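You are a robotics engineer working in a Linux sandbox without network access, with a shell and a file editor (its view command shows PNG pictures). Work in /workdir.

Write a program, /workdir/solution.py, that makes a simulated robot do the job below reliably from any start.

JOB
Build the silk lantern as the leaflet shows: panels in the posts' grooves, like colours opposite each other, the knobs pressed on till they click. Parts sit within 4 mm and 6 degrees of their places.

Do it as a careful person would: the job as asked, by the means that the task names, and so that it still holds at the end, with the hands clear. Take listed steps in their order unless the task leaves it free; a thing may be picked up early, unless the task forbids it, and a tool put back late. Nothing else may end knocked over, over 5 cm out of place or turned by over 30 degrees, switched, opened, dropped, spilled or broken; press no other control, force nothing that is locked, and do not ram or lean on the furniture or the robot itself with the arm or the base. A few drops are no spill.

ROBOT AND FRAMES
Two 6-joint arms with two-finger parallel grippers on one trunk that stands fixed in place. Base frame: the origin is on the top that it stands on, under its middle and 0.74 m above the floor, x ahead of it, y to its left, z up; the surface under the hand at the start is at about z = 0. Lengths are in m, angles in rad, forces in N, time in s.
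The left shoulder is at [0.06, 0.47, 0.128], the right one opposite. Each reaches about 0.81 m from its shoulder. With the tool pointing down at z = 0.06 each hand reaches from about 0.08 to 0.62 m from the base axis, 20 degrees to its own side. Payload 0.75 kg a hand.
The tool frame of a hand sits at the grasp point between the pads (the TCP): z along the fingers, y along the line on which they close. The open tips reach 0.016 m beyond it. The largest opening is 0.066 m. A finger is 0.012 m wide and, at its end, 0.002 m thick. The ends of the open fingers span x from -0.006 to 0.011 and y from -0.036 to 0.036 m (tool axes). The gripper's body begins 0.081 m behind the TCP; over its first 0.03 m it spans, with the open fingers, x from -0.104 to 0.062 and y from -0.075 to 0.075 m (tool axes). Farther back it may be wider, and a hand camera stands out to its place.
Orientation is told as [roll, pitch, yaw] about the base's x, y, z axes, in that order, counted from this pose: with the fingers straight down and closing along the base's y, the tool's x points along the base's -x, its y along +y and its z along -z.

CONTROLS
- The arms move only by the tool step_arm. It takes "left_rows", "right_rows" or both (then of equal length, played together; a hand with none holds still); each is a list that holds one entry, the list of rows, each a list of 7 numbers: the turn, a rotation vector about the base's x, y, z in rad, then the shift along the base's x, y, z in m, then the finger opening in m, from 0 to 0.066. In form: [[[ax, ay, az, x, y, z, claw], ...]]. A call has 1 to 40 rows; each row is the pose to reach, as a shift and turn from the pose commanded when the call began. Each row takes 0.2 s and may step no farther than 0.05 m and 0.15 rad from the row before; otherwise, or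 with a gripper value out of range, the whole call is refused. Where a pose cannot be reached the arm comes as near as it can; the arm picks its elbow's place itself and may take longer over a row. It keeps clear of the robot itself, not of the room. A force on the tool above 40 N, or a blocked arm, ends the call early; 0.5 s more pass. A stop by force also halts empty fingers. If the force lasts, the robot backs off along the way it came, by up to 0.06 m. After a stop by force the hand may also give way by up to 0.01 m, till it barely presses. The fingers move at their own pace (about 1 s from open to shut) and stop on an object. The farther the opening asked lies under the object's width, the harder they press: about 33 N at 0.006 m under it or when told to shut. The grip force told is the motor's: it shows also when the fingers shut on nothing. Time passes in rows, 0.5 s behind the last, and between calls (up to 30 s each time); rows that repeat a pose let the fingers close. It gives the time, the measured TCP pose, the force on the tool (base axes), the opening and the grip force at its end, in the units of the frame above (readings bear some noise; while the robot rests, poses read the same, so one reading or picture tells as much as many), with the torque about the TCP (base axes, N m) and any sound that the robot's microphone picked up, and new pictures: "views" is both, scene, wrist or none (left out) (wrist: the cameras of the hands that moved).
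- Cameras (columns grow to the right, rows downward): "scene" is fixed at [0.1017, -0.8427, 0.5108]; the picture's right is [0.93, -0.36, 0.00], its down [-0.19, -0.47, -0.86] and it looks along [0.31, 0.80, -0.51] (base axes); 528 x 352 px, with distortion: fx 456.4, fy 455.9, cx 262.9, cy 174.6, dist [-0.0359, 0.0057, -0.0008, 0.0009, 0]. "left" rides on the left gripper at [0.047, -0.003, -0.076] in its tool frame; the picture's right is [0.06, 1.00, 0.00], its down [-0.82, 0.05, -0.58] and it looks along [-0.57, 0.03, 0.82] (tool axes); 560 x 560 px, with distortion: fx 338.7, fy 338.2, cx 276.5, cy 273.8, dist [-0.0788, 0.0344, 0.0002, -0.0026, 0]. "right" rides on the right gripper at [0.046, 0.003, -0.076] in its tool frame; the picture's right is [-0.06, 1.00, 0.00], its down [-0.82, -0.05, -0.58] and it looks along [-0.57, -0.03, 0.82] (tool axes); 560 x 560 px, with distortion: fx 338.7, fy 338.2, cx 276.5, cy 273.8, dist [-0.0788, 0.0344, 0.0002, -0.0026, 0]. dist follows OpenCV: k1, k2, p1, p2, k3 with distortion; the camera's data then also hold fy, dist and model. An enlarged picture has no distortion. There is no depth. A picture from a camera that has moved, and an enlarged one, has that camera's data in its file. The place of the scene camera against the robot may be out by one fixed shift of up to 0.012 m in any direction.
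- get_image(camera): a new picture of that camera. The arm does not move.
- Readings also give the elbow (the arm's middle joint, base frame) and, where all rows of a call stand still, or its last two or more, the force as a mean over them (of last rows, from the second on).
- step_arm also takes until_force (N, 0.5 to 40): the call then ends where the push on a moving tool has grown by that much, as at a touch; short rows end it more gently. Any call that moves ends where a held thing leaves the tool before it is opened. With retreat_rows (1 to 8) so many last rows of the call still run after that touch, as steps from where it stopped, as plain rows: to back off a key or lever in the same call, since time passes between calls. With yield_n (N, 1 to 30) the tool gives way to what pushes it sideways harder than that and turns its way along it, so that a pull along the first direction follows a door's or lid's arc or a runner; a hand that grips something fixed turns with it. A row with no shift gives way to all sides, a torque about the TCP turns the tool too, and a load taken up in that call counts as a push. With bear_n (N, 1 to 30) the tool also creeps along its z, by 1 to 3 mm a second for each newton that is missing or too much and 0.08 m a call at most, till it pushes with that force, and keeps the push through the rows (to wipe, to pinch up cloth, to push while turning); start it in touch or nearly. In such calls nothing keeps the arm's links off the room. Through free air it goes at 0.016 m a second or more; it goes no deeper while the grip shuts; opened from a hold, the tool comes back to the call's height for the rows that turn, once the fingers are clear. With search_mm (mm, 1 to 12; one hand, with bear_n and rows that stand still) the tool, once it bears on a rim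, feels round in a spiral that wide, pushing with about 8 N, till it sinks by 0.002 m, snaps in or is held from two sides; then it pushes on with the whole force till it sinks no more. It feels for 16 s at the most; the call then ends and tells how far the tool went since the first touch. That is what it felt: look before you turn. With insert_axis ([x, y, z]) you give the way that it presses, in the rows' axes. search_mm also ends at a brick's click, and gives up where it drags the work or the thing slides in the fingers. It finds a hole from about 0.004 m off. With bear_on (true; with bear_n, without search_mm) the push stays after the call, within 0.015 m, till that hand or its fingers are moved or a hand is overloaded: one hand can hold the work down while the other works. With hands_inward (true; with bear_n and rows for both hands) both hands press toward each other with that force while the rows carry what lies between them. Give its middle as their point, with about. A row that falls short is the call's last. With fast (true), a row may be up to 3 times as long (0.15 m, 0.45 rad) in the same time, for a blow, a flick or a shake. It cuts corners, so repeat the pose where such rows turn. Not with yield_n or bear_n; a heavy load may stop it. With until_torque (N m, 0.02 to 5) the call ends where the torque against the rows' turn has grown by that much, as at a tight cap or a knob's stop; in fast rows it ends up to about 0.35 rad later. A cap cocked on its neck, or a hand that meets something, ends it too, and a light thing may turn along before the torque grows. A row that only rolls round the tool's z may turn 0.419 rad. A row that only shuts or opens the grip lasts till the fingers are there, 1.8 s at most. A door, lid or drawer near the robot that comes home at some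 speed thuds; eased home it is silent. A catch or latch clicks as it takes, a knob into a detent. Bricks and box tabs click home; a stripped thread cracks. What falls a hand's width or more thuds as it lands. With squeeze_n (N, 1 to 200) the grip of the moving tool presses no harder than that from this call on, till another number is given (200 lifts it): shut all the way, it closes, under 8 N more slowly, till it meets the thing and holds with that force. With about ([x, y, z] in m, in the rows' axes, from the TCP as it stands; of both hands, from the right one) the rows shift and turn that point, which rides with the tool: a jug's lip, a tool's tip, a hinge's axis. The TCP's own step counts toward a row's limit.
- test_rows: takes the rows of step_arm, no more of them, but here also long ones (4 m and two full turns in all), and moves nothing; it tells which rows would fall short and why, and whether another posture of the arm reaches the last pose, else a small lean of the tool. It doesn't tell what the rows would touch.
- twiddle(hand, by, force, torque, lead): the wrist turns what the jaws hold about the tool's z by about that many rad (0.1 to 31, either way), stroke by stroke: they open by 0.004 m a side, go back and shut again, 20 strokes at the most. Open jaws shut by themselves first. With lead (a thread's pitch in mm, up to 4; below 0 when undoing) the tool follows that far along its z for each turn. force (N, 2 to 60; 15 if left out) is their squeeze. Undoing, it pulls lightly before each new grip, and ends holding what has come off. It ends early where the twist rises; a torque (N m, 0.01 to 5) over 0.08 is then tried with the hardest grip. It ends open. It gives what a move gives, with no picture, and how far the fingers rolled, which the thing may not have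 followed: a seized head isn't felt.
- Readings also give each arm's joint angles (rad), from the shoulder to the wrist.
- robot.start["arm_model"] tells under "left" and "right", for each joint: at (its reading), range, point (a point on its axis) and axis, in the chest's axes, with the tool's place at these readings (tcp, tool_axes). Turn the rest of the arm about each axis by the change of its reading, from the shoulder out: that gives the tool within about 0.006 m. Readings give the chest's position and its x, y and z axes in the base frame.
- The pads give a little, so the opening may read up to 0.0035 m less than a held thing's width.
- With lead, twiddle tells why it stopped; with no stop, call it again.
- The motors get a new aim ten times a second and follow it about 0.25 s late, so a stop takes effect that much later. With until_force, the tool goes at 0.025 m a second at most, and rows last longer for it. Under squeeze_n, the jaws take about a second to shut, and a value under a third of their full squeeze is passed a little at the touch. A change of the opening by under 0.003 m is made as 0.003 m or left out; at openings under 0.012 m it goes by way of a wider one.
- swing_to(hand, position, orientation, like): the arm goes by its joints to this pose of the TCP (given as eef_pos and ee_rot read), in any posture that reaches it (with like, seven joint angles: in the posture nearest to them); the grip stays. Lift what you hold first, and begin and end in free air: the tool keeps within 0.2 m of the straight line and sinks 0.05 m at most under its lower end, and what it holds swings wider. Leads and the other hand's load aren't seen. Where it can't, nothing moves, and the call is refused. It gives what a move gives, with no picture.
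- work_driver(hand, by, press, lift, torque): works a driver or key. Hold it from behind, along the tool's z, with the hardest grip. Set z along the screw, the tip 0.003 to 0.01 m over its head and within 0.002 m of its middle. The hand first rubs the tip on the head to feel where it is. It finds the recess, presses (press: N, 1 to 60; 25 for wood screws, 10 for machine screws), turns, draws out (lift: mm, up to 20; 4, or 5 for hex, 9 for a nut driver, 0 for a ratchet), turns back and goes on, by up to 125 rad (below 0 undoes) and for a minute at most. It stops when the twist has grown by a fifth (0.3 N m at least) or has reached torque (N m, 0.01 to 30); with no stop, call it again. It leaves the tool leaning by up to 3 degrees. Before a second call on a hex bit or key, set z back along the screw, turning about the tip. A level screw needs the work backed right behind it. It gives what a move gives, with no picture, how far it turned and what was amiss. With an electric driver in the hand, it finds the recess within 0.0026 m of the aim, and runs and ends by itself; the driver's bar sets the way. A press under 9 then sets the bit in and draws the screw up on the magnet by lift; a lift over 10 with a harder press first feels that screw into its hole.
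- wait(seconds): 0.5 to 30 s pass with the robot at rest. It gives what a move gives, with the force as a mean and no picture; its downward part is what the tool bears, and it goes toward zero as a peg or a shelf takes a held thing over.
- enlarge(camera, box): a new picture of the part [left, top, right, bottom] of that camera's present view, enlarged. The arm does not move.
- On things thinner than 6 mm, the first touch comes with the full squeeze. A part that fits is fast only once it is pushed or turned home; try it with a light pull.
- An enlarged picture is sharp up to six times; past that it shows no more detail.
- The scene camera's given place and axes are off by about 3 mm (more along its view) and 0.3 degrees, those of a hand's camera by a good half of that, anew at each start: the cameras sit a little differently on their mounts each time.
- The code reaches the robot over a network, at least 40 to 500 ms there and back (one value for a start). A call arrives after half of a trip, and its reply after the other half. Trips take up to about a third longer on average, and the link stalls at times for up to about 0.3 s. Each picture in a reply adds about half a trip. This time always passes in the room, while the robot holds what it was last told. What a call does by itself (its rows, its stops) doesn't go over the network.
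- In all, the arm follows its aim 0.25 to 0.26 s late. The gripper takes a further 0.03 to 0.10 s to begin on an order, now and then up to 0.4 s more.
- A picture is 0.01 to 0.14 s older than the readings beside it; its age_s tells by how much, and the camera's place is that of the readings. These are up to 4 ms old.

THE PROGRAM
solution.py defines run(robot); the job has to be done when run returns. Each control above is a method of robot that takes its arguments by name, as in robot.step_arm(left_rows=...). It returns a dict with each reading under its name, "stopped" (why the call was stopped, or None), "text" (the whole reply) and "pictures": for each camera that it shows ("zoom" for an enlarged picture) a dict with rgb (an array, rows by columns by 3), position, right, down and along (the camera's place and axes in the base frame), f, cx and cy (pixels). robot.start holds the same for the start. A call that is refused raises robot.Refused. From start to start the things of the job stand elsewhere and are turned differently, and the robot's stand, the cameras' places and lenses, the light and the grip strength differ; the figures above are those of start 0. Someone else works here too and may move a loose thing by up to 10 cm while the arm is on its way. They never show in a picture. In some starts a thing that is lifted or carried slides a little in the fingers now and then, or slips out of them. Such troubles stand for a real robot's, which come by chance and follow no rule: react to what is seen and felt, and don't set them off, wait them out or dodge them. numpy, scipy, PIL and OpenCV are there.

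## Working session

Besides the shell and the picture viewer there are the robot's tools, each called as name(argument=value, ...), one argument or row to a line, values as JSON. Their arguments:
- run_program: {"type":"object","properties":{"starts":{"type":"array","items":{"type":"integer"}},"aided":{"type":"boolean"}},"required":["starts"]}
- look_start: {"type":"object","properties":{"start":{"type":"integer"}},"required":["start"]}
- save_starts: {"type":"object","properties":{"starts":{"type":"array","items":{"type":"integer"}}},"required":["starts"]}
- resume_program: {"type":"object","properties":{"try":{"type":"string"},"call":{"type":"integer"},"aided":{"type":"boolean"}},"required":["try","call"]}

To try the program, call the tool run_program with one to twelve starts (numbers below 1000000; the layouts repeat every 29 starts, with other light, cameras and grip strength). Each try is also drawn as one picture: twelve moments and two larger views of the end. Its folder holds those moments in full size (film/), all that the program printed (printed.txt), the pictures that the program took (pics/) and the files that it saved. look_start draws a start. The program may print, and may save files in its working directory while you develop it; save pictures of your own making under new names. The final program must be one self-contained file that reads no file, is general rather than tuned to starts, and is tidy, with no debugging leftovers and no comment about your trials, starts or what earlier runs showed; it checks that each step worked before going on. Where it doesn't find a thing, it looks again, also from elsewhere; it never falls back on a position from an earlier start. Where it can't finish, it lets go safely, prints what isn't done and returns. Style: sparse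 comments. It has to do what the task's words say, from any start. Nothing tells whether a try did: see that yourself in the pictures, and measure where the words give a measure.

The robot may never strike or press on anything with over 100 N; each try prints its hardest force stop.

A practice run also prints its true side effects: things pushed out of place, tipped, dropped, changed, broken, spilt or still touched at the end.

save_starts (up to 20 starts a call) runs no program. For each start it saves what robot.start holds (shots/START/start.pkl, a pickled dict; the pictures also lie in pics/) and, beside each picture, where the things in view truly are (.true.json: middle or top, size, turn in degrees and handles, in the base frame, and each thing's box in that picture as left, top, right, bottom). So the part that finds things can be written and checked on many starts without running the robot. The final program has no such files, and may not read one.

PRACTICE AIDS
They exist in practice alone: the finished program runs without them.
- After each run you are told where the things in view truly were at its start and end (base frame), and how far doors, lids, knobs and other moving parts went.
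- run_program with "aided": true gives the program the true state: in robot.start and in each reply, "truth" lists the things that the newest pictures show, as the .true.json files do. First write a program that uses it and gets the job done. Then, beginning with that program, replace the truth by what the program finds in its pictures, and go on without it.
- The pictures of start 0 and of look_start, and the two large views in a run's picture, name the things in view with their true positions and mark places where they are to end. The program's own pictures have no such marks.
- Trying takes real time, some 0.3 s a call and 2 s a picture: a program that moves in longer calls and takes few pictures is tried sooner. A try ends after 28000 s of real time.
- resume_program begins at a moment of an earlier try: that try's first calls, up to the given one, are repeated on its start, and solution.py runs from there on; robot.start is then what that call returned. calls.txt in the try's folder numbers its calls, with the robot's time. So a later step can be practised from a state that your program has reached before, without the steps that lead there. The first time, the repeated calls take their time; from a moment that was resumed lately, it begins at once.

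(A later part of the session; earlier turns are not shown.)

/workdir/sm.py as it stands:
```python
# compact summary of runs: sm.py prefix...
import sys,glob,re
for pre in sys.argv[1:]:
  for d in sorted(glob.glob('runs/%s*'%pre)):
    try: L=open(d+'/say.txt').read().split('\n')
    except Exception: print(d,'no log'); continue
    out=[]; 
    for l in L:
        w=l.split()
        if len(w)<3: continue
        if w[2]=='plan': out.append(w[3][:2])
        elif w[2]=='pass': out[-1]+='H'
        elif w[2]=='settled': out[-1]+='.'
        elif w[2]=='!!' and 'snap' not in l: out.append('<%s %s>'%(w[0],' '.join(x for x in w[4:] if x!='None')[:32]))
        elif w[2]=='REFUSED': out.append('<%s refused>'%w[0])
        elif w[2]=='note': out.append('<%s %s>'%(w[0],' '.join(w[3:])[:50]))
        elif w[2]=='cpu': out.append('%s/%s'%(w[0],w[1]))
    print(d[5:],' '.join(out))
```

run_program(
  starts=[162,164,165,166,167,168],
)

```text
start 162: the program ran to its end; ended at 1227 s after 675 calls; force stops 0; side effects: none; picture: runs/059_start162/film.png
truly, at the start (base frame, m): lantern base middle [0.404, -0.162, 0.015], turned -9.0 degrees; battery candle middle [0.225, -0.303, 0.033], turned -38.0 degrees; grooved post middle [0.424, -0.443, 0.088], turned -78.0 degrees; grooved post middle [0.437, -0.502, 0.088], turned 12.0 degrees; grooved post middle [0.495, -0.489, 0.088], turned -78.0 degrees; grooved post middle [0.483, -0.43, 0.088], turned -168.0 degrees; pink silk panel middle [0.481, 0.11, 0.065], turned -18.0 degrees; teal silk panel middle [0.468, 0.071, 0.065], turned -18.0 degrees; pink silk panel middle [0.438, -0.021, 0.065], turned -18.0 degrees; teal silk panel middle [0.454, 0.027, 0.065], turned -18.0 degrees; lantern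 frame middle [0.188, 0.045, 0.006], turned 108.0 degrees; brass knob middle [0.242, -0.19, 0.013], turned 64.0 degrees; brass knob middle [0.333, -0.384, 0.013], turned -33.0 degrees; brass knob middle [0.27, -0.411, 0.013], turned -150.0 degrees; brass knob middle [0.285, -0.206, 0.013], turned 175.0 degrees; panel holder middle [0.46, 0.047, 0.014], turned -108.0 degrees
truly, at the end (base frame, m): lantern base middle [0.395, -0.188, 0.015], turned -9.0 degrees; battery candle middle [0.394, -0.188, 0.041], turned -48.0 degrees; grooved post middle [0.333, -0.233, 0.088], turned -9.0 degrees; grooved post middle [0.44, -0.249, 0.088], turned 81.0 degrees; grooved post middle [0.457, -0.143, 0.088], turned 171.0 degrees; grooved post middle [0.35, -0.126, 0.088], turned -99.0 degrees; pink silk panel middle [0.448, -0.196, 0.087], turned -99.0 degrees; teal silk panel middle [0.403, -0.134, 0.087], turned 171.0 degrees; pink silk panel middle [0.341, -0.179, 0.087], turned -99.0 degrees; teal silk panel middle [0.387, -0.241, 0.087], turned 171.0 degrees; lantern frame middle [0.395, -0.188, 0.151], turned 82.0 degrees; brass knob middle [0.35, -0.126, 0.17], turned -50.0 degrees; brass knob middle [0.44, -0.249, 0.17], turned -14.0 degrees; brass knob middle [0.333, -0.233, 0.17], turned -128.0 degrees; brass knob middle [0.457, -0.142, 0.17], turned -153.0 degrees; stepped block middle [0.365, 0.55, 0.027], turned -90.0 degrees

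start 164: the program ran to its end; ended at 1370 s after 684 calls; force stops 0; side effects: none; picture: runs/059_start164/film.png
truly, at the start (base frame, m): lantern base middle [0.303, -0.207, 0.015], turned 19.0 degrees; battery candle middle [0.275, -0.38, 0.033], turned -91.0 degrees; grooved post middle [0.465, -0.346, 0.088], turned -87.0 degrees; grooved post middle [0.468, -0.406, 0.088], turned 3.0 degrees; grooved post middle [0.528, -0.403, 0.088], turned -87.0 degrees; grooved post middle [0.525, -0.343, 0.088], turned -177.0 degrees; pink silk panel middle [0.484, 0.073, 0.065], turned -2.0 degrees; teal silk panel middle [0.482, 0.031, 0.065], turned -2.0 degrees; pink silk panel middle [0.479, -0.065, 0.065], turned -2.0 degrees; teal silk panel middle [0.481, -0.015, 0.065], turned -2.0 degrees; lantern frame middle [0.199, 0.051, 0.006], turned 136.0 degrees; brass knob middle [0.403, -0.436, 0.013], turned -76.0 degrees; brass knob middle [0.34, -0.408, 0.013], turned -132.0 degrees; brass knob middle [0.343, -0.356, 0.013], turned 112.0 degrees; brass knob middle [0.531, -0.141, 0.013], turned -50.0 degrees; stepped block middle [0.365, 0.55, 0.027], turned -90.0 degrees
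truly, at the end (base frame, m): lantern base middle [0.303, -0.207, 0.015], turned 19.0 degrees; battery candle middle [0.303, -0.207, 0.041], turned -59.0 degrees; grooved post middle [0.235, -0.173, 0.088], turned -71.0 degrees; grooved post middle [0.269, -0.276, 0.088], turned 19.0 degrees; grooved post middle [0.337, -0.138, 0.088], turned -161.0 degrees; grooved post middle [0.372, -0.241, 0.088], turned 109.0 degrees; pink silk panel middle [0.285, -0.156, 0.087], turned -161.0 degrees; teal silk panel middle [0.355, -0.19, 0.087], turned -71.0 degrees; pink silk panel middle [0.321, -0.259, 0.087], turned 19.0 degrees; teal silk panel middle [0.251, -0.225, 0.087], turned -71.0 degrees; lantern frame middle [0.303, -0.207, 0.151], turned 109.0 degrees; brass knob middle [0.372, -0.241, 0.17], turned -43.0 degrees; brass knob middle [0.269, -0.276, 0.17], turned -97.0 degrees; brass knob middle [0.235, -0.173, 0.17], turned -124.0 degrees; brass knob middle [0.337, -0.138, 0.17], turned -74.0 degrees; leaf collar middle [0.26, 0.435, 0.011], turned -60.0 degrees
Setback: the frame is not in its place

start 165: the program ran to its end; ended at 1090 s after 643 calls; force stops 0; side effects: none; picture: runs/059_start165/film.png
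truly, at the start (base frame, m): lantern base middle [0.247, -0.167, 0.015], turned -86.0 degrees; battery candle middle [0.086, -0.268, 0.033], turned -127.0 degrees; grooved post middle [0.412, -0.439, 0.088], turned -101.0 degrees; grooved post middle [0.401, -0.498, 0.088], turned -11.0 degrees; grooved post middle [0.459, -0.509, 0.088], turned -101.0 degrees; grooved post middle [0.471, -0.45, 0.088], turned 169.0 degrees; pink silk panel middle [0.425, 0.122, 0.065], turned -1.0 degrees; teal silk panel middle [0.425, 0.08, 0.065], turned -1.0 degrees; pink silk panel middle [0.423, -0.016, 0.065], turned -1.0 degrees; teal silk panel middle [0.424, 0.034, 0.065], turned -1.0 degrees; lantern frame middle [0.247, 0.03, 0.006], turned 104.0 degrees; brass knob middle [0.318, -0.331, 0.013], turned -72.0 degrees; brass knob middle [0.379, -0.13, 0.013], turned -48.0 degrees; brass knob middle [0.22, -0.501, 0.013], turned 8.0 degrees; brass knob middle [0.296, -0.376, 0.013], turned -118.0 degrees; stepped block middle [0.365, 0.55, 0.027], turned -90.0 degrees
truly, at the end (base frame, m): lantern base middle [0.247, -0.167, 0.015], turned -86.0 degrees; battery candle middle [0.247, -0.166, 0.041], turned -152.0 degrees; grooved post middle [0.197, -0.224, 0.088], turned 4.0 degrees; grooved post middle [0.305, -0.217, 0.088], turned 94.0 degrees; grooved post middle [0.19, -0.117, 0.088], turned -86.0 degrees; grooved post middle [0.297, -0.11, 0.088], turned -176.0 degrees; pink silk panel middle [0.301, -0.164, 0.087], turned -86.0 degrees; teal silk panel middle [0.243, -0.113, 0.087], turned -177.0 degrees; pink silk panel middle [0.194, -0.171, 0.087], turned 94.0 degrees; teal silk panel middle [0.251, -0.221, 0.087], turned -177.0 degrees; lantern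 frame middle [0.247, -0.167, 0.151], turned 94.0 degrees; brass knob middle [0.19, -0.117, 0.17], turned -22.0 degrees; brass knob middle [0.297, -0.11, 0.17], turned -18.0 degrees; brass knob middle [0.197, -0.224, 0.17], turned 86.0 degrees; brass knob middle [0.305, -0.217, 0.17], turned -94.0 degrees; leaf collar middle [0.26, 0.435, 0.011], turned -60.0 degrees

start 166: the program ran to its end; ended at 1469 s after 694 calls; force stops 0; side effects: none; picture: runs/059_start166/film.png
truly, at the start (base frame, m): lantern base middle [0.211, -0.227, 0.015], turned 90.0 degrees; battery candle middle [0.518, -0.509, 0.033], turned 90.0 degrees; grooved post middle [0.413, -0.372, 0.088], turned -90.0 degrees; grooved post middle [0.413, -0.432, 0.088], turned 0.0 degrees; grooved post middle [0.473, -0.432, 0.088], turned -90.0 degrees; grooved post middle [0.473, -0.372, 0.088], turned 180.0 degrees; pink silk panel middle [0.486, 0.137, 0.065], turned -24.0 degrees; teal silk panel middle [0.469, 0.1, 0.065], turned -24.0 degrees; pink silk panel middle [0.429, 0.012, 0.065], turned -24.0 degrees; teal silk panel middle [0.45, 0.058, 0.065], turned -24.0 degrees; lantern frame middle [0.145, -0.031, 0.006], turned -161.0 degrees; brass knob middle [0.324, -0.268, 0.013], turned 154.0 degrees; brass knob middle [0.444, -0.222, 0.013], turned 136.0 degrees; brass knob middle [0.499, -0.205, 0.013], turned 103.0 degrees; brass knob middle [0.241, -0.358, 0.013], turned 96.0 degrees; stepped block middle [0.365, 0.55, 0.027], turned -90.0 degrees
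truly, at the end (base frame, m): lantern base middle [0.211, -0.227, 0.015], turned 90.0 degrees; battery candle middle [0.211, -0.226, 0.041], turned -162.0 degrees; grooved post middle [0.157, -0.281, 0.088], turned 0.0 degrees; grooved post middle [0.265, -0.28, 0.088], turned 90.0 degrees; grooved post middle [0.157, -0.173, 0.088], turned -90.0 degrees; grooved post middle [0.265, -0.172, 0.088], turned -180.0 degrees; pink silk panel middle [0.266, -0.226, 0.087], turned -90.0 degrees; teal silk panel middle [0.211, -0.172, 0.087], turned -180.0 degrees; pink silk panel middle [0.157, -0.226, 0.087], turned -90.0 degrees; teal silk panel middle [0.212, -0.28, 0.087], turned -179.0 degrees; lantern frame middle [0.211, -0.227, 0.151], turned -180.0 degrees; brass knob middle [0.157, -0.281, 0.17], turned 173.0 degrees; brass knob middle [0.157, -0.173, 0.17], turned -179.0 degrees; brass knob middle [0.265, -0.172, 0.17], turned 133.0 degrees; brass knob middle [0.265, -0.28, 0.17], turned -53.0 degrees; stepped block middle [0.365, 0.55, 0.027], turned -90.0 degrees
Setback: the knob slipped out of the hand

start 167: the program ran to its end; ended at 1514 s after 706 calls; force stops 0; side effects: none; picture: runs/059_start167/film.png
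truly, at the start (base frame, m): lantern base middle [0.179, -0.192, 0.015], turned -179.0 degrees; battery candle middle [0.482, -0.26, 0.033], turned -18.0 degrees; grooved post middle [0.319, -0.408, 0.088], turned -80.0 degrees; grooved post middle [0.33, -0.467, 0.088], turned 10.0 degrees; grooved post middle [0.389, -0.457, 0.088], turned -80.0 degrees; grooved post middle [0.378, -0.398, 0.088], turned -170.0 degrees; pink silk panel middle [0.452, 0.118, 0.065], turned 10.0 degrees; teal silk panel middle [0.46, 0.077, 0.065], turned 10.0 degrees; pink silk panel middle [0.477, -0.018, 0.065], turned 10.0 degrees; teal silk panel middle [0.468, 0.032, 0.065], turned 10.0 degrees; lantern frame middle [0.295, 0.025, 0.006], turned 100.0 degrees; brass knob middle [0.247, -0.348, 0.013], turned -127.0 degrees; brass knob middle [0.445, -0.14, 0.013], turned -143.0 degrees; brass knob middle [0.475, -0.459, 0.013], turned 124.0 degrees; brass knob middle [0.313, -0.238, 0.013], turned -114.0 degrees; stepped block middle [0.365, 0.55, 0.027], turned -90.0 degrees
truly, at the end (base frame, m): lantern base middle [0.179, -0.192, 0.015], turned -179.0 degrees; battery candle middle [0.18, -0.192, 0.041], turned 9.0 degrees; grooved post middle [0.126, -0.247, 0.088], turned 1.0 degrees; grooved post middle [0.234, -0.245, 0.088], turned 91.0 degrees; grooved post middle [0.232, -0.137, 0.088], turned -179.0 degrees; grooved post middle [0.124, -0.139, 0.088], turned -89.0 degrees; pink silk panel middle [0.234, -0.19, 0.087], turned -89.0 degrees; teal silk panel middle [0.178, -0.138, 0.087], turned -179.0 degrees; pink silk panel middle [0.125, -0.193, 0.087], turned -89.0 degrees; teal silk panel middle [0.18, -0.246, 0.087], turned -178.0 degrees; lantern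 frame middle [0.179, -0.193, 0.151], turned 91.0 degrees; brass knob middle [0.234, -0.245, 0.17], turned 163.0 degrees; brass knob middle [0.233, -0.137, 0.17], turned -126.0 degrees; brass knob middle [0.124, -0.139, 0.17], turned -158.0 degrees; brass knob middle [0.126, -0.248, 0.17], turned -37.0 degrees; leaf collar middle [0.26, 0.435, 0.011], turned -60.0 degrees
Setback: the knob slipped out of the hand
Setback: the knob rests another way up

start 168: the program ran to its end; ended at 1456 s after 679 calls; force stops 0; side effects: none; picture: runs/059_start168/film.png
truly, at the start (base frame, m): lantern base middle [0.394, -0.187, 0.015], turned -57.0 degrees; battery candle middle [0.347, -0.35, 0.033], turned 82.0 degrees; grooved post middle [0.452, -0.359, 0.088], turned -127.0 degrees; grooved post middle [0.416, -0.407, 0.088], turned -37.0 degrees; grooved post middle [0.464, -0.443, 0.088], turned -127.0 degrees; grooved post middle [0.5, -0.395, 0.088], turned 143.0 degrees; pink silk panel middle [0.471, 0.155, 0.065], turned -2.0 degrees; teal silk panel middle [0.47, 0.113, 0.065], turned -2.0 degrees; pink silk panel middle [0.466, 0.017, 0.065], turned -2.0 degrees; teal silk panel middle [0.468, 0.067, 0.065], turned -2.0 degrees; lantern frame middle [0.17, -0.049, 0.006], turned -26.0 degrees; brass knob middle [0.232, -0.248, 0.013], turned -66.0 degrees; brass knob middle [0.173, -0.246, 0.013], turned -79.0 degrees; brass knob middle [0.426, -0.513, 0.013], turned 46.0 degrees; brass knob middle [0.221, -0.512, 0.013], turned -108.0 degrees; stepped block middle [0.365, 0.55, 0.027], turned -90.0 degrees
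truly, at the end (base frame, m): lantern base middle [0.368, -0.207, 0.015], turned -57.0 degrees; battery candle middle [0.368, -0.206, 0.041], turned -8.0 degrees; grooved post middle [0.443, -0.223, 0.088], turned 123.0 degrees; grooved post middle [0.293, -0.191, 0.088], turned -57.0 degrees; grooved post middle [0.384, -0.132, 0.088], turned -147.0 degrees; grooved post middle [0.352, -0.282, 0.088], turned 33.0 degrees; pink silk panel middle [0.338, -0.161, 0.087], turned -147.0 degrees; teal silk panel middle [0.413, -0.177, 0.087], turned -57.0 degrees; pink silk panel middle [0.398, -0.252, 0.087], turned -147.0 degrees; teal silk panel middle [0.322, -0.236, 0.087], turned -57.0 degrees; lantern frame middle [0.367, -0.207, 0.151], turned -57.0 degrees; brass knob middle [0.443, -0.223, 0.17], turned -169.0 degrees; brass knob middle [0.293, -0.191, 0.17], turned -93.0 degrees; brass knob middle [0.384, -0.132, 0.17], turned 95.0 degrees; brass knob middle [0.352, -0.282, 0.17], turned -61.0 degrees; leaf collar middle [0.26, 0.435, 0.011], turned -60.0 degrees
```

View /workdir/runs/059_start168/film.png

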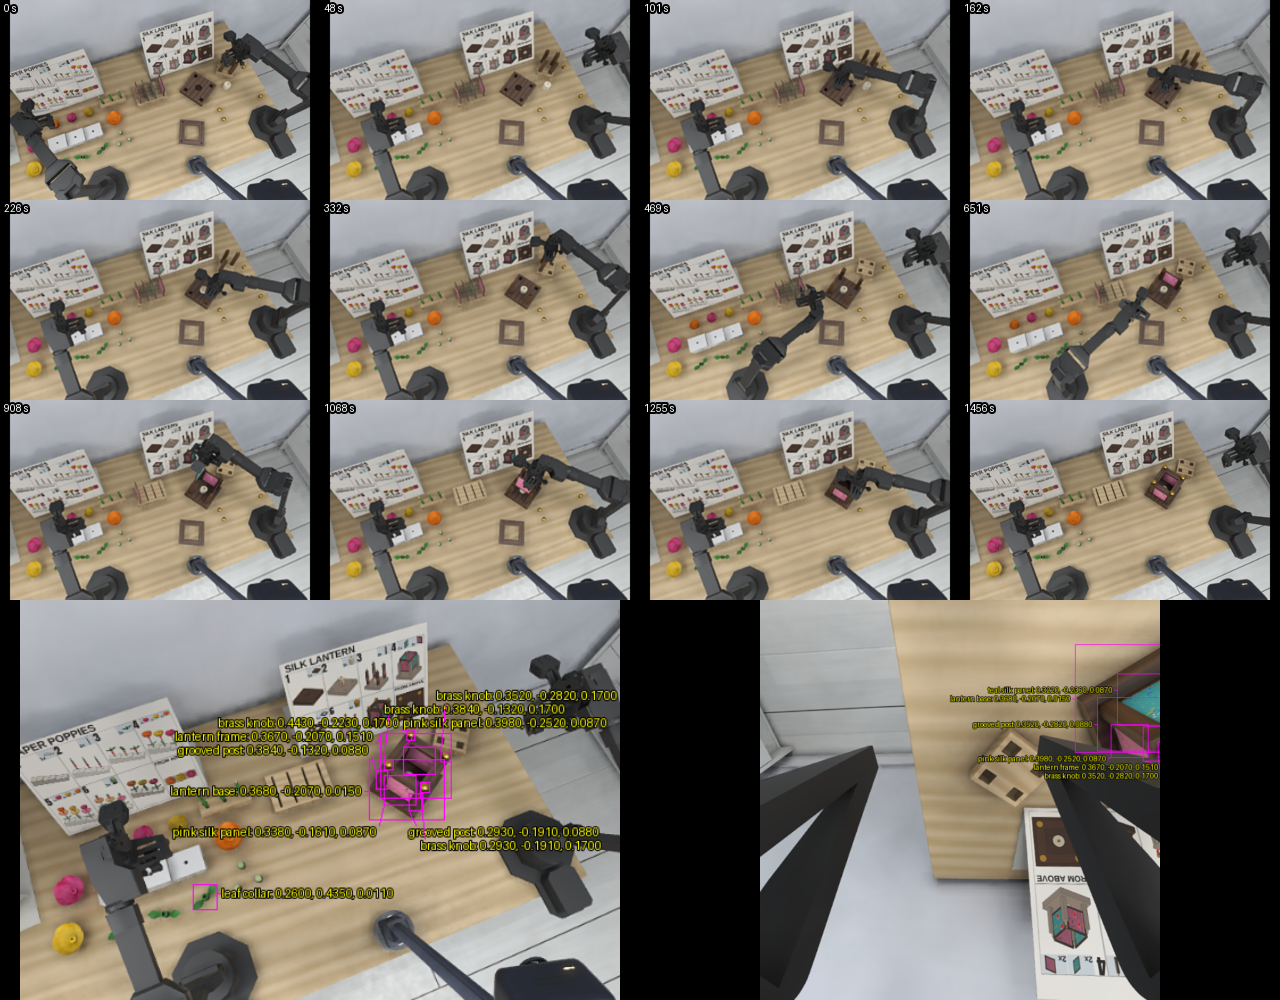

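```bash
cd /workdir && python sm.py 059
```

```text
059_start162 <34 draw [-10.83 -33.28 0.00]> <41 aside False knob right [0.25 -0.12] [0.00 0.00 -1.> ca. po.. po. po. po. paH. paH. paH. paH. fr. kn. kn. kn. kn. 675/t1227
059_start164 ca. po. po. po.. po. pa. paH. paH. paH. fr <516 the frame is not in its place> <526 found frame 1.52 [133.39 64.99 6.01] 0.00> <530 found frame 1.53 [133.27 65.48 6.00] 0.00> fr. kn. kn. kn. kn. 684/t1370
059_start165 ca. po. po. po. po. pa. paH. paH. paH. fr. kn. kn. kn. kn. 643/t1090
059_start166 ca. po. po. po. po. paH. paH. paH. paH. fr. kn <527 stopped in row 21 (right hand): > <528 the knob slipped out of the hand> <538 found knob 1.69 [322.47 -397.55 9.70] 89.76> <540 found knob 1.72 [322.49 -398.08 9.29] 90.71> kn <541 aside True knob right [0.35 -0.51] [1.00 -0.00 -0.> <555 aside False knob right [0.34 -0.50] [0.53 -0.00 -0>. kn. kn. kn. 694/t1469
059_start167 ca. po. po. po. po. paH. paH. paH. paH. fr. kn <519 stopped in row 11 (right hand): > <520 the knob slipped out of the hand> <530 found knob 1.69 [287.32 -393.42 11.88] 178.86> <534 found knob 1.72 [287.52 -393.85 11.25] 2.22> kn <538 found knob 1.82 [287.24 -394.43 12.54] 179.59> <538 the knob rests another way up> kn <542 aside True knob right [0.35 -0.29] [0.43 0.25 0.87> <563 found knob 1.78 [355.77 -290.52 9.82] 77.34> <567 found knob 1.72 [356.68 -290.42 8.75] 79.81> <567 aside False knob right [0.44 -0.20] [0.79 0.00 -0.>. kn. kn. kn. 706/t1513
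059_start168 <35 draw [-26.89 -22.40 0.00]> ca. po.. po. po.. po. paH. paH. paH. paH. fr. kn. kn. kn. kn. 679/t1456
```

run_program(
  starts=[169,170,171,173,174,175],
)

```text
start 169: the program ran to its end; ended at 1266 s after 681 calls; force stops 0; side effects: none; picture: runs/060_start169/film.png
truly, at the start (base frame, m): lantern base middle [0.374, -0.195, 0.015], turned 95.0 degrees; battery candle middle [0.175, -0.19, 0.033], turned 134.0 degrees; grooved post middle [0.345, -0.407, 0.088], turned -84.0 degrees; grooved post middle [0.352, -0.467, 0.088], turned 6.0 degrees; grooved post middle [0.411, -0.461, 0.088], turned -84.0 degrees; grooved post middle [0.405, -0.401, 0.088], turned -174.0 degrees; pink silk panel middle [0.434, 0.138, 0.065], turned -13.0 degrees; teal silk panel middle [0.424, 0.097, 0.065], turned -13.0 degrees; pink silk panel middle [0.403, 0.003, 0.065], turned -13.0 degrees; teal silk panel middle [0.414, 0.053, 0.065], turned -13.0 degrees; lantern frame middle [0.191, 0.094, 0.006], turned 34.0 degrees; brass knob middle [0.121, -0.128, 0.013], turned 118.0 degrees; brass knob middle [0.248, -0.221, 0.013], turned 84.0 degrees; brass knob middle [0.219, -0.065, 0.013], turned 10.0 degrees; brass knob middle [0.484, -0.287, 0.013], turned 92.0 degrees; poppy stem middle [0.45, 0.357, 0.075], turned -90.0 degrees
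truly, at the end (base frame, m): lantern base middle [0.374, -0.194, 0.015], turned 95.0 degrees; battery candle middle [0.375, -0.194, 0.041], turned 109.0 degrees; grooved post middle [0.316, -0.145, 0.088], turned -86.0 degrees; grooved post middle [0.325, -0.253, 0.088], turned 5.0 degrees; grooved post middle [0.432, -0.244, 0.088], turned 95.0 degrees; grooved post middle [0.424, -0.136, 0.088], turned -175.0 degrees; pink silk panel middle [0.37, -0.14, 0.087], turned -175.0 degrees; teal silk panel middle [0.429, -0.19, 0.087], turned -86.0 degrees; pink silk panel middle [0.378, -0.248, 0.087], turned -175.0 degrees; teal silk panel middle [0.32, -0.199, 0.087], turned -85.0 degrees; lantern frame middle [0.374, -0.194, 0.151], turned 4.0 degrees; brass knob middle [0.316, -0.145, 0.17], turned 91.0 degrees; brass knob middle [0.324, -0.253, 0.17], turned -62.0 degrees; brass knob middle [0.432, -0.244, 0.17], turned -29.0 degrees; brass knob middle [0.425, -0.136, 0.17], turned 67.0 degrees; stepped block middle [0.315, 0.55, 0.027], turned -90.0 degrees

start 170: the program ran to its end; ended at 1264 s after 676 calls; force stops 0; side effects: none; picture: runs/060_start170/film.png
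truly, at the start (base frame, m): lantern base middle [0.178, -0.215, 0.015], turned -88.0 degrees; battery candle middle [0.385, -0.24, 0.033], turned -159.0 degrees; grooved post middle [0.303, -0.308, 0.088], turned -87.0 degrees; grooved post middle [0.307, -0.368, 0.088], turned 3.0 degrees; grooved post middle [0.367, -0.364, 0.088], turned -87.0 degrees; grooved post middle [0.363, -0.304, 0.088], turned -177.0 degrees; pink silk panel middle [0.489, 0.141, 0.065], turned 0.0 degrees; teal silk panel middle [0.489, 0.099, 0.065], turned 0.0 degrees; pink silk panel middle [0.49, 0.003, 0.065], turned 0.0 degrees; teal silk panel middle [0.489, 0.053, 0.065], turned 0.0 degrees; lantern frame middle [0.258, 0.036, 0.006], turned -17.0 degrees; brass knob middle [0.302, -0.418, 0.013], turned -12.0 degrees; brass knob middle [0.45, -0.512, 0.013], turned -33.0 degrees; brass knob middle [0.327, -0.092, 0.013], turned 32.0 degrees; brass knob middle [0.549, -0.422, 0.013], turned 142.0 degrees; poppy stem middle [0.5, 0.357, 0.075], turned -90.0 degrees
truly, at the end (base frame, m): lantern base middle [0.178, -0.215, 0.015], turned -88.0 degrees; battery candle middle [0.179, -0.216, 0.041], turned -155.0 degrees; grooved post middle [0.127, -0.271, 0.088], turned 2.0 degrees; grooved post middle [0.235, -0.267, 0.088], turned 92.0 degrees; grooved post middle [0.122, -0.163, 0.088], turned -88.0 degrees; grooved post middle [0.23, -0.159, 0.088], turned -178.0 degrees; pink silk panel middle [0.233, -0.213, 0.087], turned -88.0 degrees; teal silk panel middle [0.176, -0.161, 0.087], turned 2.0 degrees; pink silk panel middle [0.124, -0.216, 0.087], turned -87.0 degrees; teal silk panel middle [0.18, -0.269, 0.087], turned -178.0 degrees; lantern frame middle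 [0.179, -0.215, 0.151], turned 2.0 degrees; brass knob middle [0.122, -0.163, 0.17], turned 5.0 degrees; brass knob middle [0.23, -0.159, 0.17], turned 26.0 degrees; brass knob middle [0.235, -0.267, 0.17], turned 19.0 degrees; brass knob middle [0.127, -0.27, 0.17], turned 165.0 degrees; leaf collar middle [0.26, 0.435, 0.011], turned -60.0 degrees
Setback: the knob is not in its place

start 171: the program ran to its end; ended at 1201 s after 655 calls; force stops 0; side effects: none; picture: runs/060_start171/film.png
truly, at the start (base frame, m): lantern base middle [0.304, -0.181, 0.015], turned -82.0 degrees; battery candle middle [0.371, -0.484, 0.033], turned 50.0 degrees; grooved post middle [0.405, -0.321, 0.088], turned -92.0 degrees; grooved post middle [0.403, -0.381, 0.088], turned -2.0 degrees; grooved post middle [0.463, -0.383, 0.088], turned -92.0 degrees; grooved post middle [0.465, -0.323, 0.088], turned 178.0 degrees; pink silk panel middle [0.407, 0.1, 0.065], turned -5.0 degrees; teal silk panel middle [0.404, 0.059, 0.065], turned -5.0 degrees; pink silk panel middle [0.396, -0.038, 0.065], turned -5.0 degrees; teal silk panel middle [0.4, 0.013, 0.065], turned -5.0 degrees; lantern frame middle [0.191, 0.074, 0.006], turned -59.0 degrees; brass knob middle [0.33, -0.311, 0.013], turned 146.0 degrees; brass knob middle [0.236, -0.358, 0.013], turned -7.0 degrees; brass knob middle [0.493, -0.175, 0.013], turned 54.0 degrees; poppy stem middle [0.5, 0.357, 0.075], turned -90.0 degrees; stepped block middle [0.365, 0.55, 0.027], turned -90.0 degrees
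truly, at the end (base frame, m): lantern base middle [0.305, -0.181, 0.015], turned -82.0 degrees; battery candle middle [0.305, -0.18, 0.041], turned 99.0 degrees; grooved post middle [0.244, -0.135, 0.088], turned -82.0 degrees; grooved post middle [0.258, -0.242, 0.088], turned 8.0 degrees; grooved post middle [0.351, -0.119, 0.088], turned -172.0 degrees; grooved post middle [0.365, -0.227, 0.088], turned 98.0 degrees; pink silk panel middle [0.297, -0.127, 0.087], turned -172.0 degrees; teal silk panel middle [0.359, -0.173, 0.087], turned -82.0 degrees; pink silk panel middle [0.312, -0.235, 0.087], turned 8.0 degrees; teal silk panel middle [0.252, -0.189, 0.087], turned -82.0 degrees; lantern frame middle [0.305, -0.181, 0.151], turned -82.0 degrees; brass knob middle [0.244, -0.135, 0.17], turned -55.0 degrees; brass knob middle [0.258, -0.242, 0.17], turned 14.0 degrees; brass knob middle [0.365, -0.227, 0.17], turned 16.0 degrees; brass knob middle [0.351, -0.119, 0.17], turned 147.0 degrees; seed head middle [0.25, 0.345, 0.016], turned 90.0 degrees

start 173: the program ran to its end; ended at 1376 s after 673 calls; force stops 0; side effects: none; picture: runs/060_start173/film.png
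truly, at the start (base frame, m): lantern base middle [0.415, -0.232, 0.015], turned -171.0 degrees; battery candle middle [0.593, -0.51, 0.033], turned 42.0 degrees; grooved post middle [0.432, -0.404, 0.088], turned -93.0 degrees; grooved post middle [0.429, -0.464, 0.088], turned -3.0 degrees; grooved post middle [0.489, -0.467, 0.088], turned -93.0 degrees; grooved post middle [0.492, -0.407, 0.088], turned 177.0 degrees; pink silk panel middle [0.492, 0.131, 0.065], turned -36.0 degrees; teal silk panel middle [0.467, 0.097, 0.065], turned -36.0 degrees; pink silk panel middle [0.41, 0.019, 0.065], turned -36.0 degrees; teal silk panel middle [0.44, 0.06, 0.065], turned -36.0 degrees; lantern frame middle [0.206, -0.111, 0.006], turned 70.0 degrees; brass knob middle [0.332, -0.436, 0.013], turned -16.0 degrees; brass knob middle [0.298, -0.292, 0.013], turned -94.0 degrees; brass knob middle [0.212, -0.472, 0.013], turned -8.0 degrees; brass knob middle [0.333, -0.392, 0.013], turned 144.0 degrees; stepped block middle [0.365, 0.55, 0.027], turned -90.0 degrees
truly, at the end (base frame, m): lantern base middle [0.415, -0.232, 0.015], turned -171.0 degrees; battery candle middle [0.416, -0.232, 0.041], turned 88.0 degrees; grooved post middle [0.353, -0.188, 0.088], turned -81.0 degrees; grooved post middle [0.37, -0.295, 0.088], turned 9.0 degrees; grooved post middle [0.46, -0.17, 0.088], turned -170.0 degrees; grooved post middle [0.477, -0.277, 0.088], turned 99.0 degrees; pink silk panel middle [0.406, -0.18, 0.087], turned -171.0 degrees; teal silk panel middle [0.468, -0.224, 0.087], turned -81.0 degrees; pink silk panel middle [0.423, -0.286, 0.087], turned -171.0 degrees; teal silk panel middle [0.362, -0.242, 0.087], turned -81.0 degrees; lantern frame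 middle [0.415, -0.232, 0.151], turned 9.0 degrees; brass knob middle [0.353, -0.188, 0.17], turned 28.0 degrees; brass knob middle [0.46, -0.17, 0.17], turned -4.0 degrees; brass knob middle [0.37, -0.295, 0.17], turned 16.0 degrees; brass knob middle [0.477, -0.277, 0.17], turned 142.0 degrees; leaf collar middle [0.26, 0.435, 0.011], turned -60.0 degrees

start 174: the program ran to its end; ended at 1404 s after 671 calls; force stops 0; side effects: none; picture: runs/060_start174/film.png
truly, at the start (base frame, m): lantern base middle [0.374, -0.209, 0.015], turned 87.0 degrees; battery candle middle [0.228, -0.137, 0.033], turned 66.0 degrees; grooved post middle [0.427, -0.346, 0.088], turned -93.0 degrees; grooved post middle [0.424, -0.406, 0.088], turned -3.0 degrees; grooved post middle [0.483, -0.41, 0.088], turned -93.0 degrees; grooved post middle [0.487, -0.35, 0.088], turned 177.0 degrees; pink silk panel middle [0.394, 0.071, 0.065], turned 12.0 degrees; teal silk panel middle [0.403, 0.031, 0.065], turned 12.0 degrees; pink silk panel middle [0.423, -0.063, 0.065], turned 12.0 degrees; teal silk panel middle [0.412, -0.014, 0.065], turned 12.0 degrees; lantern frame middle [0.194, 0.014, 0.006], turned -13.0 degrees; brass knob middle [0.219, -0.351, 0.013], turned -90.0 degrees; brass knob middle [0.543, -0.378, 0.013], turned 51.0 degrees; brass knob middle [0.501, -0.212, 0.013], turned 52.0 degrees; brass knob middle [0.085, -0.22, 0.013], turned 33.0 degrees; panel holder middle [0.408, 0.006, 0.014], turned -78.0 degrees
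truly, at the end (base frame, m): lantern base middle [0.374, -0.209, 0.015], turned 87.0 degrees; grooved post middle [0.324, -0.152, 0.088], turned -93.0 degrees; grooved post middle [0.317, -0.259, 0.088], turned -3.0 degrees; grooved post middle [0.432, -0.158, 0.088], turned 176.0 degrees; grooved post middle [0.425, -0.266, 0.088], turned 86.0 degrees; pink silk panel middle [0.378, -0.155, 0.087], turned 177.0 degrees; teal silk panel middle [0.429, -0.211, 0.087], turned -93.0 degrees; pink silk panel middle [0.371, -0.263, 0.087], turned -3.0 degrees; teal silk panel middle [0.32, -0.205, 0.087], turned 87.0 degrees; lantern frame middle [0.375, -0.209, 0.151], turned -93.0 degrees; brass knob middle [0.317, -0.259, 0.17], turned -60.0 degrees; brass knob middle [0.425, -0.266, 0.17], turned 76.0 degrees; brass knob middle [0.465, -0.213, 0.013], turned 133.0 degrees; brass knob middle [0.324, -0.152, 0.17], turned 0.0 degrees; post holder middle [0.455, -0.378, 0.014], turned -93.0 degrees; poppy stem middle [0.5, 0.305, 0.075], turned -90.0 degrees
Setback: the knob slipped out of the hand
Setback: the knob rests another way up
Setback: cannot stand the knob up
Setback: cannot stand the knob up
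Setback: cannot stand the knob up
Setback: cannot stand the knob up
Setback: cannot stand the knob up
Setback: cannot stand the knob up
Setback: cannot stand the knob up
Setback: cannot stand the knob up
Setback: cannot stand the knob up
Setback: cannot stand the knob up
Setback: cannot stand the knob up
Stopped: gave up after too many setbacks. Not in place: knob.

start 175: the program ran to its end; ended at 1267 s after 620 calls; force stops 0; side effects: none; picture: runs/060_start175/film.png
truly, at the start (base frame, m): lantern base middle [0.301, -0.208, 0.015], turned -2.0 degrees; battery candle middle [0.157, -0.326, 0.033], turned 5.0 degrees; grooved post middle [0.371, -0.395, 0.088], turned -92.0 degrees; grooved post middle [0.369, -0.455, 0.088], turned -2.0 degrees; grooved post middle [0.429, -0.457, 0.088], turned -92.0 degrees; grooved post middle [0.431, -0.397, 0.088], turned 178.0 degrees; pink silk panel middle [0.491, 0.101, 0.065], turned -7.0 degrees; teal silk panel middle [0.486, 0.06, 0.065], turned -7.0 degrees; pink silk panel middle [0.475, -0.036, 0.065], turned -7.0 degrees; teal silk panel middle [0.481, 0.014, 0.065], turned -7.0 degrees; lantern frame middle [0.235, 0.023, 0.006], turned -75.0 degrees; brass knob middle [0.175, -0.209, 0.013], turned 87.0 degrees; brass knob middle [0.13, -0.228, 0.013], turned 12.0 degrees; brass knob middle [0.498, -0.336, 0.013], turned 57.0 degrees; brass knob middle [0.537, -0.447, 0.013], turned -48.0 degrees; poppy stem middle [0.5, 0.357, 0.075], turned -90.0 degrees
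truly, at the end (base frame, m): lantern base middle [0.301, -0.208, 0.015], turned -2.0 degrees; battery candle middle [0.301, -0.207, 0.041], turned -12.0 degrees; grooved post middle [0.249, -0.152, 0.088], turned -92.0 degrees; grooved post middle [0.245, -0.26, 0.088], turned -2.0 degrees; grooved post middle [0.357, -0.156, 0.088], turned 178.0 degrees; grooved post middle [0.353, -0.264, 0.088], turned 88.0 degrees; pink silk panel middle [0.356, -0.21, 0.087], turned -92.0 degrees; teal silk panel middle [0.303, -0.153, 0.087], turned 178.0 degrees; pink silk panel middle [0.247, -0.206, 0.087], turned 88.0 degrees; teal silk panel middle [0.3, -0.262, 0.087], turned 178.0 degrees; lantern frame middle [0.301, -0.207, 0.151], turned -92.0 degrees; brass knob middle [0.353, -0.264, 0.17], turned -63.0 degrees; brass knob middle [0.246, -0.259, 0.17], turned -21.0 degrees; brass knob middle [0.249, -0.152, 0.17], turned 69.0 degrees; brass knob middle [0.356, -0.156, 0.17], turned -3.0 degrees; leaf collar middle [0.26, 0.435, 0.011], turned -60.0 degrees
```

```bash
cd /workdir && python sm.py 060 | cut -c1-1500; cat sl.sh; tail -5 runs/060_start174/calls.txt
```

```text
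060_start169 ca. po. po.. po. po. paH. paH. paH. paH. fr. kn.. kn. kn. kn. 681/t1266
060_start170 ca. po.. po. po. po. paH. paH. paH. paH. fr. kn. kn. kn. kn <630 the knob is not in its place> <639 found knob 1.81 [491.02 -361.08 11.52] 1.39> <643 found knob 1.82 [491.02 -362.05 11.72] 4.13> kn. 676/t1264
060_start171 ca. po.. po. po. po. pa. paH. paH. paH. fr. kn. kn. kn. kn. 655/t1201
060_start173 ca. po. po.. po. po. paH. paH. paH. paHHH. fr. kn. kn. kn. kn. 673/t1376
060_start174 <34 aside False knob right [0.43 -0.50] [0.00 0.00 -1.> <43 the knob slipped out of the hand> <45 stopped in row 1 (right hand): t> <53 found knob 1.68 [469.23 -210.26 12.14] 161.45> <57 found knob 1.61 [467.02 -211.64 11.01] 5.78> <57 aside False knob right [0.12 -0.09] [-0.12 0.07 -0> <60 found knob 1.62 [468.81 -212.41 12.00] 162.89> <60 the knob rests another way up> ca. po. po. po.. po. pa. pa. paH. paH. fr. kn. kn. kn <617 cannot stand the knob up> kn <619 cannot stand the knob up> kn <621 cannot stand the knob up> kn. kn <657 cannot stand the knob up> kn <659 cannot stand the knob up> kn <661 cannot stand the knob up> kn <663 cannot stand the knob up> kn <665 cannot stand the knob up> kn <667 cannot stand the knob up> kn <669 cannot stand the knob up> kn <671 cannot stand the knob up> 671/t1404
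060_start175 ca. po. po. po. po. pa. paH. paH. paH. fr. kn. kn. kn. kn. 620/t1267
# usage: sl.sh dir from to [exclude] : say lines between two calls
awk -v a=$2 -v b=$3 '$1>=a && $1<=b' runs/$1/say.txt | grep -v -E "${4:-track base|zoom}" | cut -d' ' -f1,3- | sed 's/\.\([0-9]\)[0-9]/.\1/g; s/-0\.0/0/g; s/0\.0/0/g; s/  */ /g; s/[][]//g' | cut -c1-120
667 1372.8 s wait
668 1387.6 s wait
669 1388.8 s wait
670 1402.8 s wait
671 1404.0 s wait
```

```bash
cd /workdir && sed -n 1,260p src/p5_grasps.py
```

```text
# ---------------------------------------------------------------- grips and seats

class Kind:
    """How one kind of part is held and seated. Lengths are given in mm.

    It enters its seat at the height entry, lined up to within so much at its feet, and goes down by stages.
    """

    def __init__(self, width, open_by, squeeze, lift, entry, within, stages, feet, turns, sights):
        self.width, self.open, self.squeeze, self.lift = width * MM, (width + open_by) * MM, squeeze, lift * MM
        self.entry, self.within, self.stages, self.feet = entry, within * MM, np.array(stages) * MM, np.array(feet) * MM
        self.turns, self.sights = turns, [points * MM for points in sights]


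POST_TOP = SOCKET_FLOOR + POST_WOOD
PIN_TOP = SOCKET_FLOOR + POST_TIP
HOVER = 0.03
KINDS = {
    'candle': Kind(38, 24, 20, 35, BASE_TOP, 0.5, (6, 10, 15, 22), [(0, 0, 0)], 24, [square(22, 0)]),
    'post': Kind(20, 16, 30, 36, BASE_TOP, 0.45, (5.5, 9.5, 15, 22), square(10, 0), 1, [square(16, 0)]),
    'panel': Kind(5, 22, 30, 40, POST_TOP, 0.4, (4.2, 8.2, 15, 28, 55, 115), [(-48, 0, 0), (48, 0, 0)], 2,
                  [square(16, 0, (-54, 0)), square(16, 0, (54, 0))]),
    'frame': Kind(28, 24, 200, 35, PIN_TOP, 0.7, (10, 14, 22), square(54, 0), 4, []),
    'knob': Kind(22, 20, 200, 30, PIN_TOP, 0.6, (6.5,), [(0, 0, 0)], 24, [square(16, 0)]),
}


def grasp(point, yaw, lean, overlap):
    """The tool's pose in a part, with the fingertips overlap beyond the point. Lengths in mm.

    At yaw 0 the camera is on the part's -x side; a lean above 0 tips the hand away from that side.
    """
    R = rot_z(yaw) @ rot_y(lean * DEG) @ TOOL_DOWN
    return pose((rot_z(yaw) @ point - R @ (2.5, 0, 16 - overlap)) * MM, R)


def grasps(name):
    """The ways to hold a part for seating it, each with a cost."""
    turns = {'post': 4}.get(name, KINDS[name].turns)
    for k, lean in itertools.product(range(turns), (0, -8, 8, -15, 15, -23, 23, -32, 32, -42, 42, -52, 52)):
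        yaw, cost, steep = 2 * np.pi * k / turns, (lean / 20) ** 2, abs(lean) > 40
        if name == 'candle':
            yield grasp((0, 0, 39), yaw, lean, 9), 0.5 * cost
        elif name == 'post':
            yield grasp((0, 0, 123), yaw, lean, 6 if steep else 12), cost
        elif name == 'knob':
            yield grasp((0, 0, 18), yaw, lean, 5 if steep else 7), 0.5 * cost + 0.5 * (lean > 0)  # leaning so hides the neck
        elif name == 'panel':
            if abs(lean) <= 15:
                yield grasp((-33 if lean > 10 else -27, 0, 109.5), yaw, lean, 11), cost * 2
        else:
            for side, (x, extra) in itertools.product((-54, 54), ((-22, 0), (-5, 0.5))):
                yield grasp((x, side, 7), yaw, lean, 4.5), cost + extra


def cross_grasps(name):
    """The ways to take a part that lies on its side, from above."""
    heights = {'post': (68, 40, 100, 15, 123), 'candle': (24, 38, 10), 'knob': (17,)}[name]
    yaws = np.arange(0, 360, 90 if name == 'post' else 30)
    for yaw, lean, z in itertools.product(yaws, (90, 70, 110, -90, -70, -110, 135, -135), heights):
        yield grasp((0, 0, z), yaw * DEG, lean, 5), (abs(lean) / 20 - 4.5) ** 2 + abs(z - heights[0]) / 50


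def head_grasps():
    """The ways to take a knob that stands on its head."""
    for yaw, lean in itertools.product(range(0, 360, 30), (150, -150, 160, -160)):
        yield grasp((0, 0, 17), yaw * DEG, lean, 4), abs(lean) / 100


def side_grasps():
    """The ways to hold a panel by a side bar, which leave its top to the other hand."""
    for yaw, sign, lean, z in itertools.product((0, np.pi), (-1, 1), (35, 45, 55, 65, 78), (55, 75)):
        yield grasp((43.5 * sign, 0, z), yaw, lean * sign, 14), 0.1 * (z < 70)


def corner_grasps():
    for yaw, sign, lean in itertools.product((0, np.pi), (-1, 1), (0, 12, 25, 40)):
        yield grasp((39 * sign, 0, 105), yaw, lean * sign, 12), 0.3


def rim_grasps():
    """The ways to take a panel anywhere on its rim, also with the jaws askew to its faces."""
    for yaw, k, along, swing, askew in itertools.product((0, np.pi), range(4), (-0.8, -0.4, 0, 0.4, 0.8), (0, -30, 30, -55, 55),
                                                         (0, -15, 15, -28, 28, -41, 41)):
        if abs(swing) < 40 or swing * along > 40:
            point = rot_y(k * np.pi / 2) @ (along * (43.5, 52.5)[k % 2], 0, (52.5, 43.5)[k % 2]) + (0, 0, 57)
            G = grasp(point, yaw, 90 * k + swing, 8) @ pose(Z * 0.01, rot_x(askew * DEG)) @ pose((0, -askew * 0.07 * MM, -0.01))
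            yield G, (askew / 28) ** 2 + 0.5 * (swing / 55) ** 2 + 0.3 * along ** 2


def squared(G):
    """A grasp on a panel as it is once the pads lie on its faces."""
    y, z = Y * np.sign(G[1, 1]), unit(G[:3, 2] * (1, 0, 1))
    return pose(apply(G, Z * 0.01) * (1, 0, 1) - z * 0.01, np.c_[np.cross(y, z), y, z])


class Seat:
    """A place in the lantern. It follows the posts that it hangs on."""

    def __init__(self, base, name, T, posts=()):
        self.base, self.name, self.T, self.posts = base, name, T, posts
        self.part = self.opposite = None
        self.turns = [pose(R=rot_z(a)) for a in np.linspace(0, 2 * np.pi, KINDS[name].turns, endpoint=False)]

    def supports(self):
        return [seat.part for seat in self.posts]

    def pose(self, depth=0.0):
        """The posts give way to a part that is well inside."""
        T = self.base.pose() @ self.T
        if not self.posts or depth > 0.02:
            return T
        height = KINDS[self.name].entry - SOCKET_FLOOR
        tops = apply(inv(T), [apply(seat.part.pose(), Z * height) for seat in self.posts])[:, :2]
        meant = apply(inv(self.T), [seat.T[:3, 3] for seat in self.posts])[:, :2]
        twist = np.sum(meant[:, 0] * tops[:, 1] - meant[:, 1] * tops[:, 0]) / (np.sum(meant ** 2) + 1e-6)
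        return T @ pose(np.r_[tops.mean(0), 0], rot_z(twist))

    def depth(self):
        return KINDS[self.name].entry - self.T[2, 3]

    def holds(self, part):
        """Whether a part is measured to sit in this place."""
        off = inv(self.base.pose() @ self.T) @ part.pose()
        turned = tilt_of(off) if len(self.turns) > 4 else min(norm(turn_of(off @ turn)) for turn in self.turns)
        return norm(off[:3, 3]) < 3.5 * MM and turned < 5 * DEG


class Spot:
    """A bare place on the table."""

    def __init__(self, T, turns):
        self.T, self.turns = T, [pose(R=rot_z(2 * np.pi * k / turns)) for k in range(turns)]

    def pose(self):
        return self.T

    def depth(self):
        return 0.01


def lantern_seats(base):
    turns = [rot_z(k * np.pi / 2) for k in range(4)]
    posts = [Seat(base, 'post', pose(c + Z * SOCKET_FLOOR, R)) for c, R in zip(CORNERS, turns)]
    panels = [Seat(base, 'panel', pose(R @ (0, -PITCH, BASE_TOP), R), (posts[k], posts[k - 3])) for k, R in enumerate(turns)]
    for k, seat in enumerate(panels):
        seat.opposite = panels[k - 2]
    knobs = [Seat(base, 'knob', pose(c + Z * (POST_TOP + FRAME_H)), (post,)) for c, post in zip(CORNERS, posts)]
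    return [Seat(base, 'candle', pose(Z * SOCKET_FLOOR)), *posts, *panels, Seat(base, 'frame', pose(Z * POST_TOP), posts), *knobs]


class Reach:
    """Judges strokes of a hand, upright or along the tool, remembering what it has worked out."""

    def __init__(self, arm, ignore=(), upright=True):
        self.arm, self.ignore, self.upright, self.strains, self.rooms = arm, ignore, upright, {}, {}

    def away(self, T):
        return Z if self.upright else -T[:3, 2]

    def strain(self, T, height):
        key = (T.round(3) + 0.0).tobytes(), height
        if key not in self.strains:
            low = self.arm.strain(T) if apply(T, self.arm.palm.shape.cloud)[:, 2].min() > 0 else np.inf
            self.strains[key] = max(low, self.arm.strain(shifted(T, self.away(T) * height))) if low < np.inf else low
        return self.strains[key]

    def free(self, T, height, opening, part, need=None):
        key = (T.round(3) + 0.0).tobytes(), height
        if key not in self.rooms:
            qs = self.arm.line(T, shifted(T, self.away(T) * height))
            self.rooms[key] = -1 if qs is None else self.arm.clearance(qs, [part, *self.ignore], opening, floor=-3 * MM).min()
        return self.rooms[key] > (need or (2 if part.name == 'frame' else 3) * MM)

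    def can_take(self, part, T, limit):
        """Whether a part at T could be picked up at a cost under the limit."""
        kind = KINDS[part.name]
        return any(cost < limit and cost + self.strain(T @ G, kind.lift) < limit and self.free(T @ G, kind.lift, kind.open, part)
                   for G, cost in grasps(part.name))


def placings(reach, G, seats):
    """For a grasp: (strain, seat, turn of the part in it, the tool's pose there), for each way that is in reach."""
    for seat, T in seats:
        for turn in seat.turns:
            tool = T @ turn @ G
            strain = reach.strain(tool, seat.depth() + HOVER)
            if strain < np.inf:
                yield strain, seat, turn, tool


def plans(arm, part, seats, T=None, limit=np.inf, ways=None):
    """Each (grasp, seat, turn) that takes a part from T to a seat, best first; without T, from anywhere."""
    kind, reach, options, given = KINDS[part.name], Reach(arm), [], set()
    seats = [(seat, seat.pose()) for seat in seats]
    for G, cost in ways or grasps(part.name):
        if T is not None:
            cost += reach.strain(T @ G, kind.lift)
        if cost < limit:
            options += [(cost + strain, G, *rest) for strain, *rest in placings(reach, G, seats)]
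    for cost, G, seat, turn, tool in sorted(options, key=lambda option: option[0]):
        if cost < limit and id(G) not in given and (T is None or reach.free(T @ G, kind.lift, kind.open, part)) \
                and reach.free(tool, seat.depth() + HOVER, kind.width + 10 * MM, part, 1.5 * MM):
            given.add(id(G))
            yield G, seat, turn


def best_plan(arm, part, seats, limit=np.inf, ways=None):
    """The best plan for a part that rests or is in this hand, or None."""
    if arm.held is part:
        return next(plans(arm, part, seats, None, limit, [(inv(part.T), 0)]), None)
    return next(plans(arm, part, seats, part.pose(), limit, ways), None)


def apart(arm, own, G):
    """Whether a hand can come in for the grasp G on a panel that another has by its own."""
    stroke, opening = np.array([G @ pose(-Z * z) for z in (0, 0.03, 0.06)]), KINDS['panel'].open
    return all(gaps(shape, stroke @ T, arm.hand(own, opening)).min() > 0.022 for shape, T in arm.hand(pose(), opening))


def holds(arm, part):
    """The (grasp, cost) by which a hand has a panel, or could take it to pass it on."""
    if arm.held is part:
        return [(inv(part.T), 0)]
    kind, reach, T = KINDS['panel'], Reach(arm), part.pose()
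    ways = [(G, cost + reach.strain(T @ G, kind.lift)) for G, cost in (*side_grasps(), *corner_grasps())]
    ways.sort(key=lambda way: way[1])
    return list(itertools.islice(((G, cost) for G, cost in ways
                                  if cost < np.inf and reach.free(T @ G, kind.lift, kind.open, part)), 20))


def meeting(giver, taker, part, wanted):
    """Where a hand can hold a panel out for one of the wanted grasps: (its own grasp, its joint angles there, that one)."""
    kind, yours, mine = KINDS['panel'], Reach(taker, upright=False), holds(giver, part)
    others = giver.world.obstacles(but=[part])
    for limit, sway in ((2, 0), (3, 0.4), (4, 2), (6, 2)):
        places = np.array([pose(middle, rot_of(RNG.normal(size=3) * sway) @ rot_z(RNG.uniform(0, 7))) @ pose(-Z * PANEL_H / 2)
                           for middle in RNG.uniform((0.17, -0.13, 0.11), (0.43, 0.13, 0.32), (2500, 3))])
        places = places[gaps(part.shape, places, others) > 0.035]
        for G in wanted:
            pairs = [(cost + yours.strain(H @ G, 0.045) + giver.strain(H @ own) + 2 * H[2, 3], own, H)
                     for own, cost in mine if apart(giver, own, G) for H in places if yours.strain(H @ G, 0.045) < limit]
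            for cost, own, H in sorted(pairs, key=lambda pair: pair[0])[:150]:
                if cost > limit or not yours.free(H @ G, 0.06, kind.open, part, 0.016):
                    continue
                q = giver.tool.joints_for(H @ own, 0.03)
                if q is not None and giver.clearance([q], load=(part, inv(own)), floor=0.03)[0] > 0.03:
                    with giver.imagine(q, kind.width):
                        if Reach(taker, upright=False).free(H @ G, 0.06, kind.open, part, 0.014):
                            return own, q, G
    return None


def hardest_panel(arm, seats, shift):
    """The strain of the worst panel seat, were the base shifted."""
    reach = Reach(arm)
    return max(min(cost + reach.strain(shifted(seat.pose(1.0) @ G, shift), seat.depth() + HOVER) for G, cost in grasps('panel'))
               for seat in seats if seat.name == 'panel')
```

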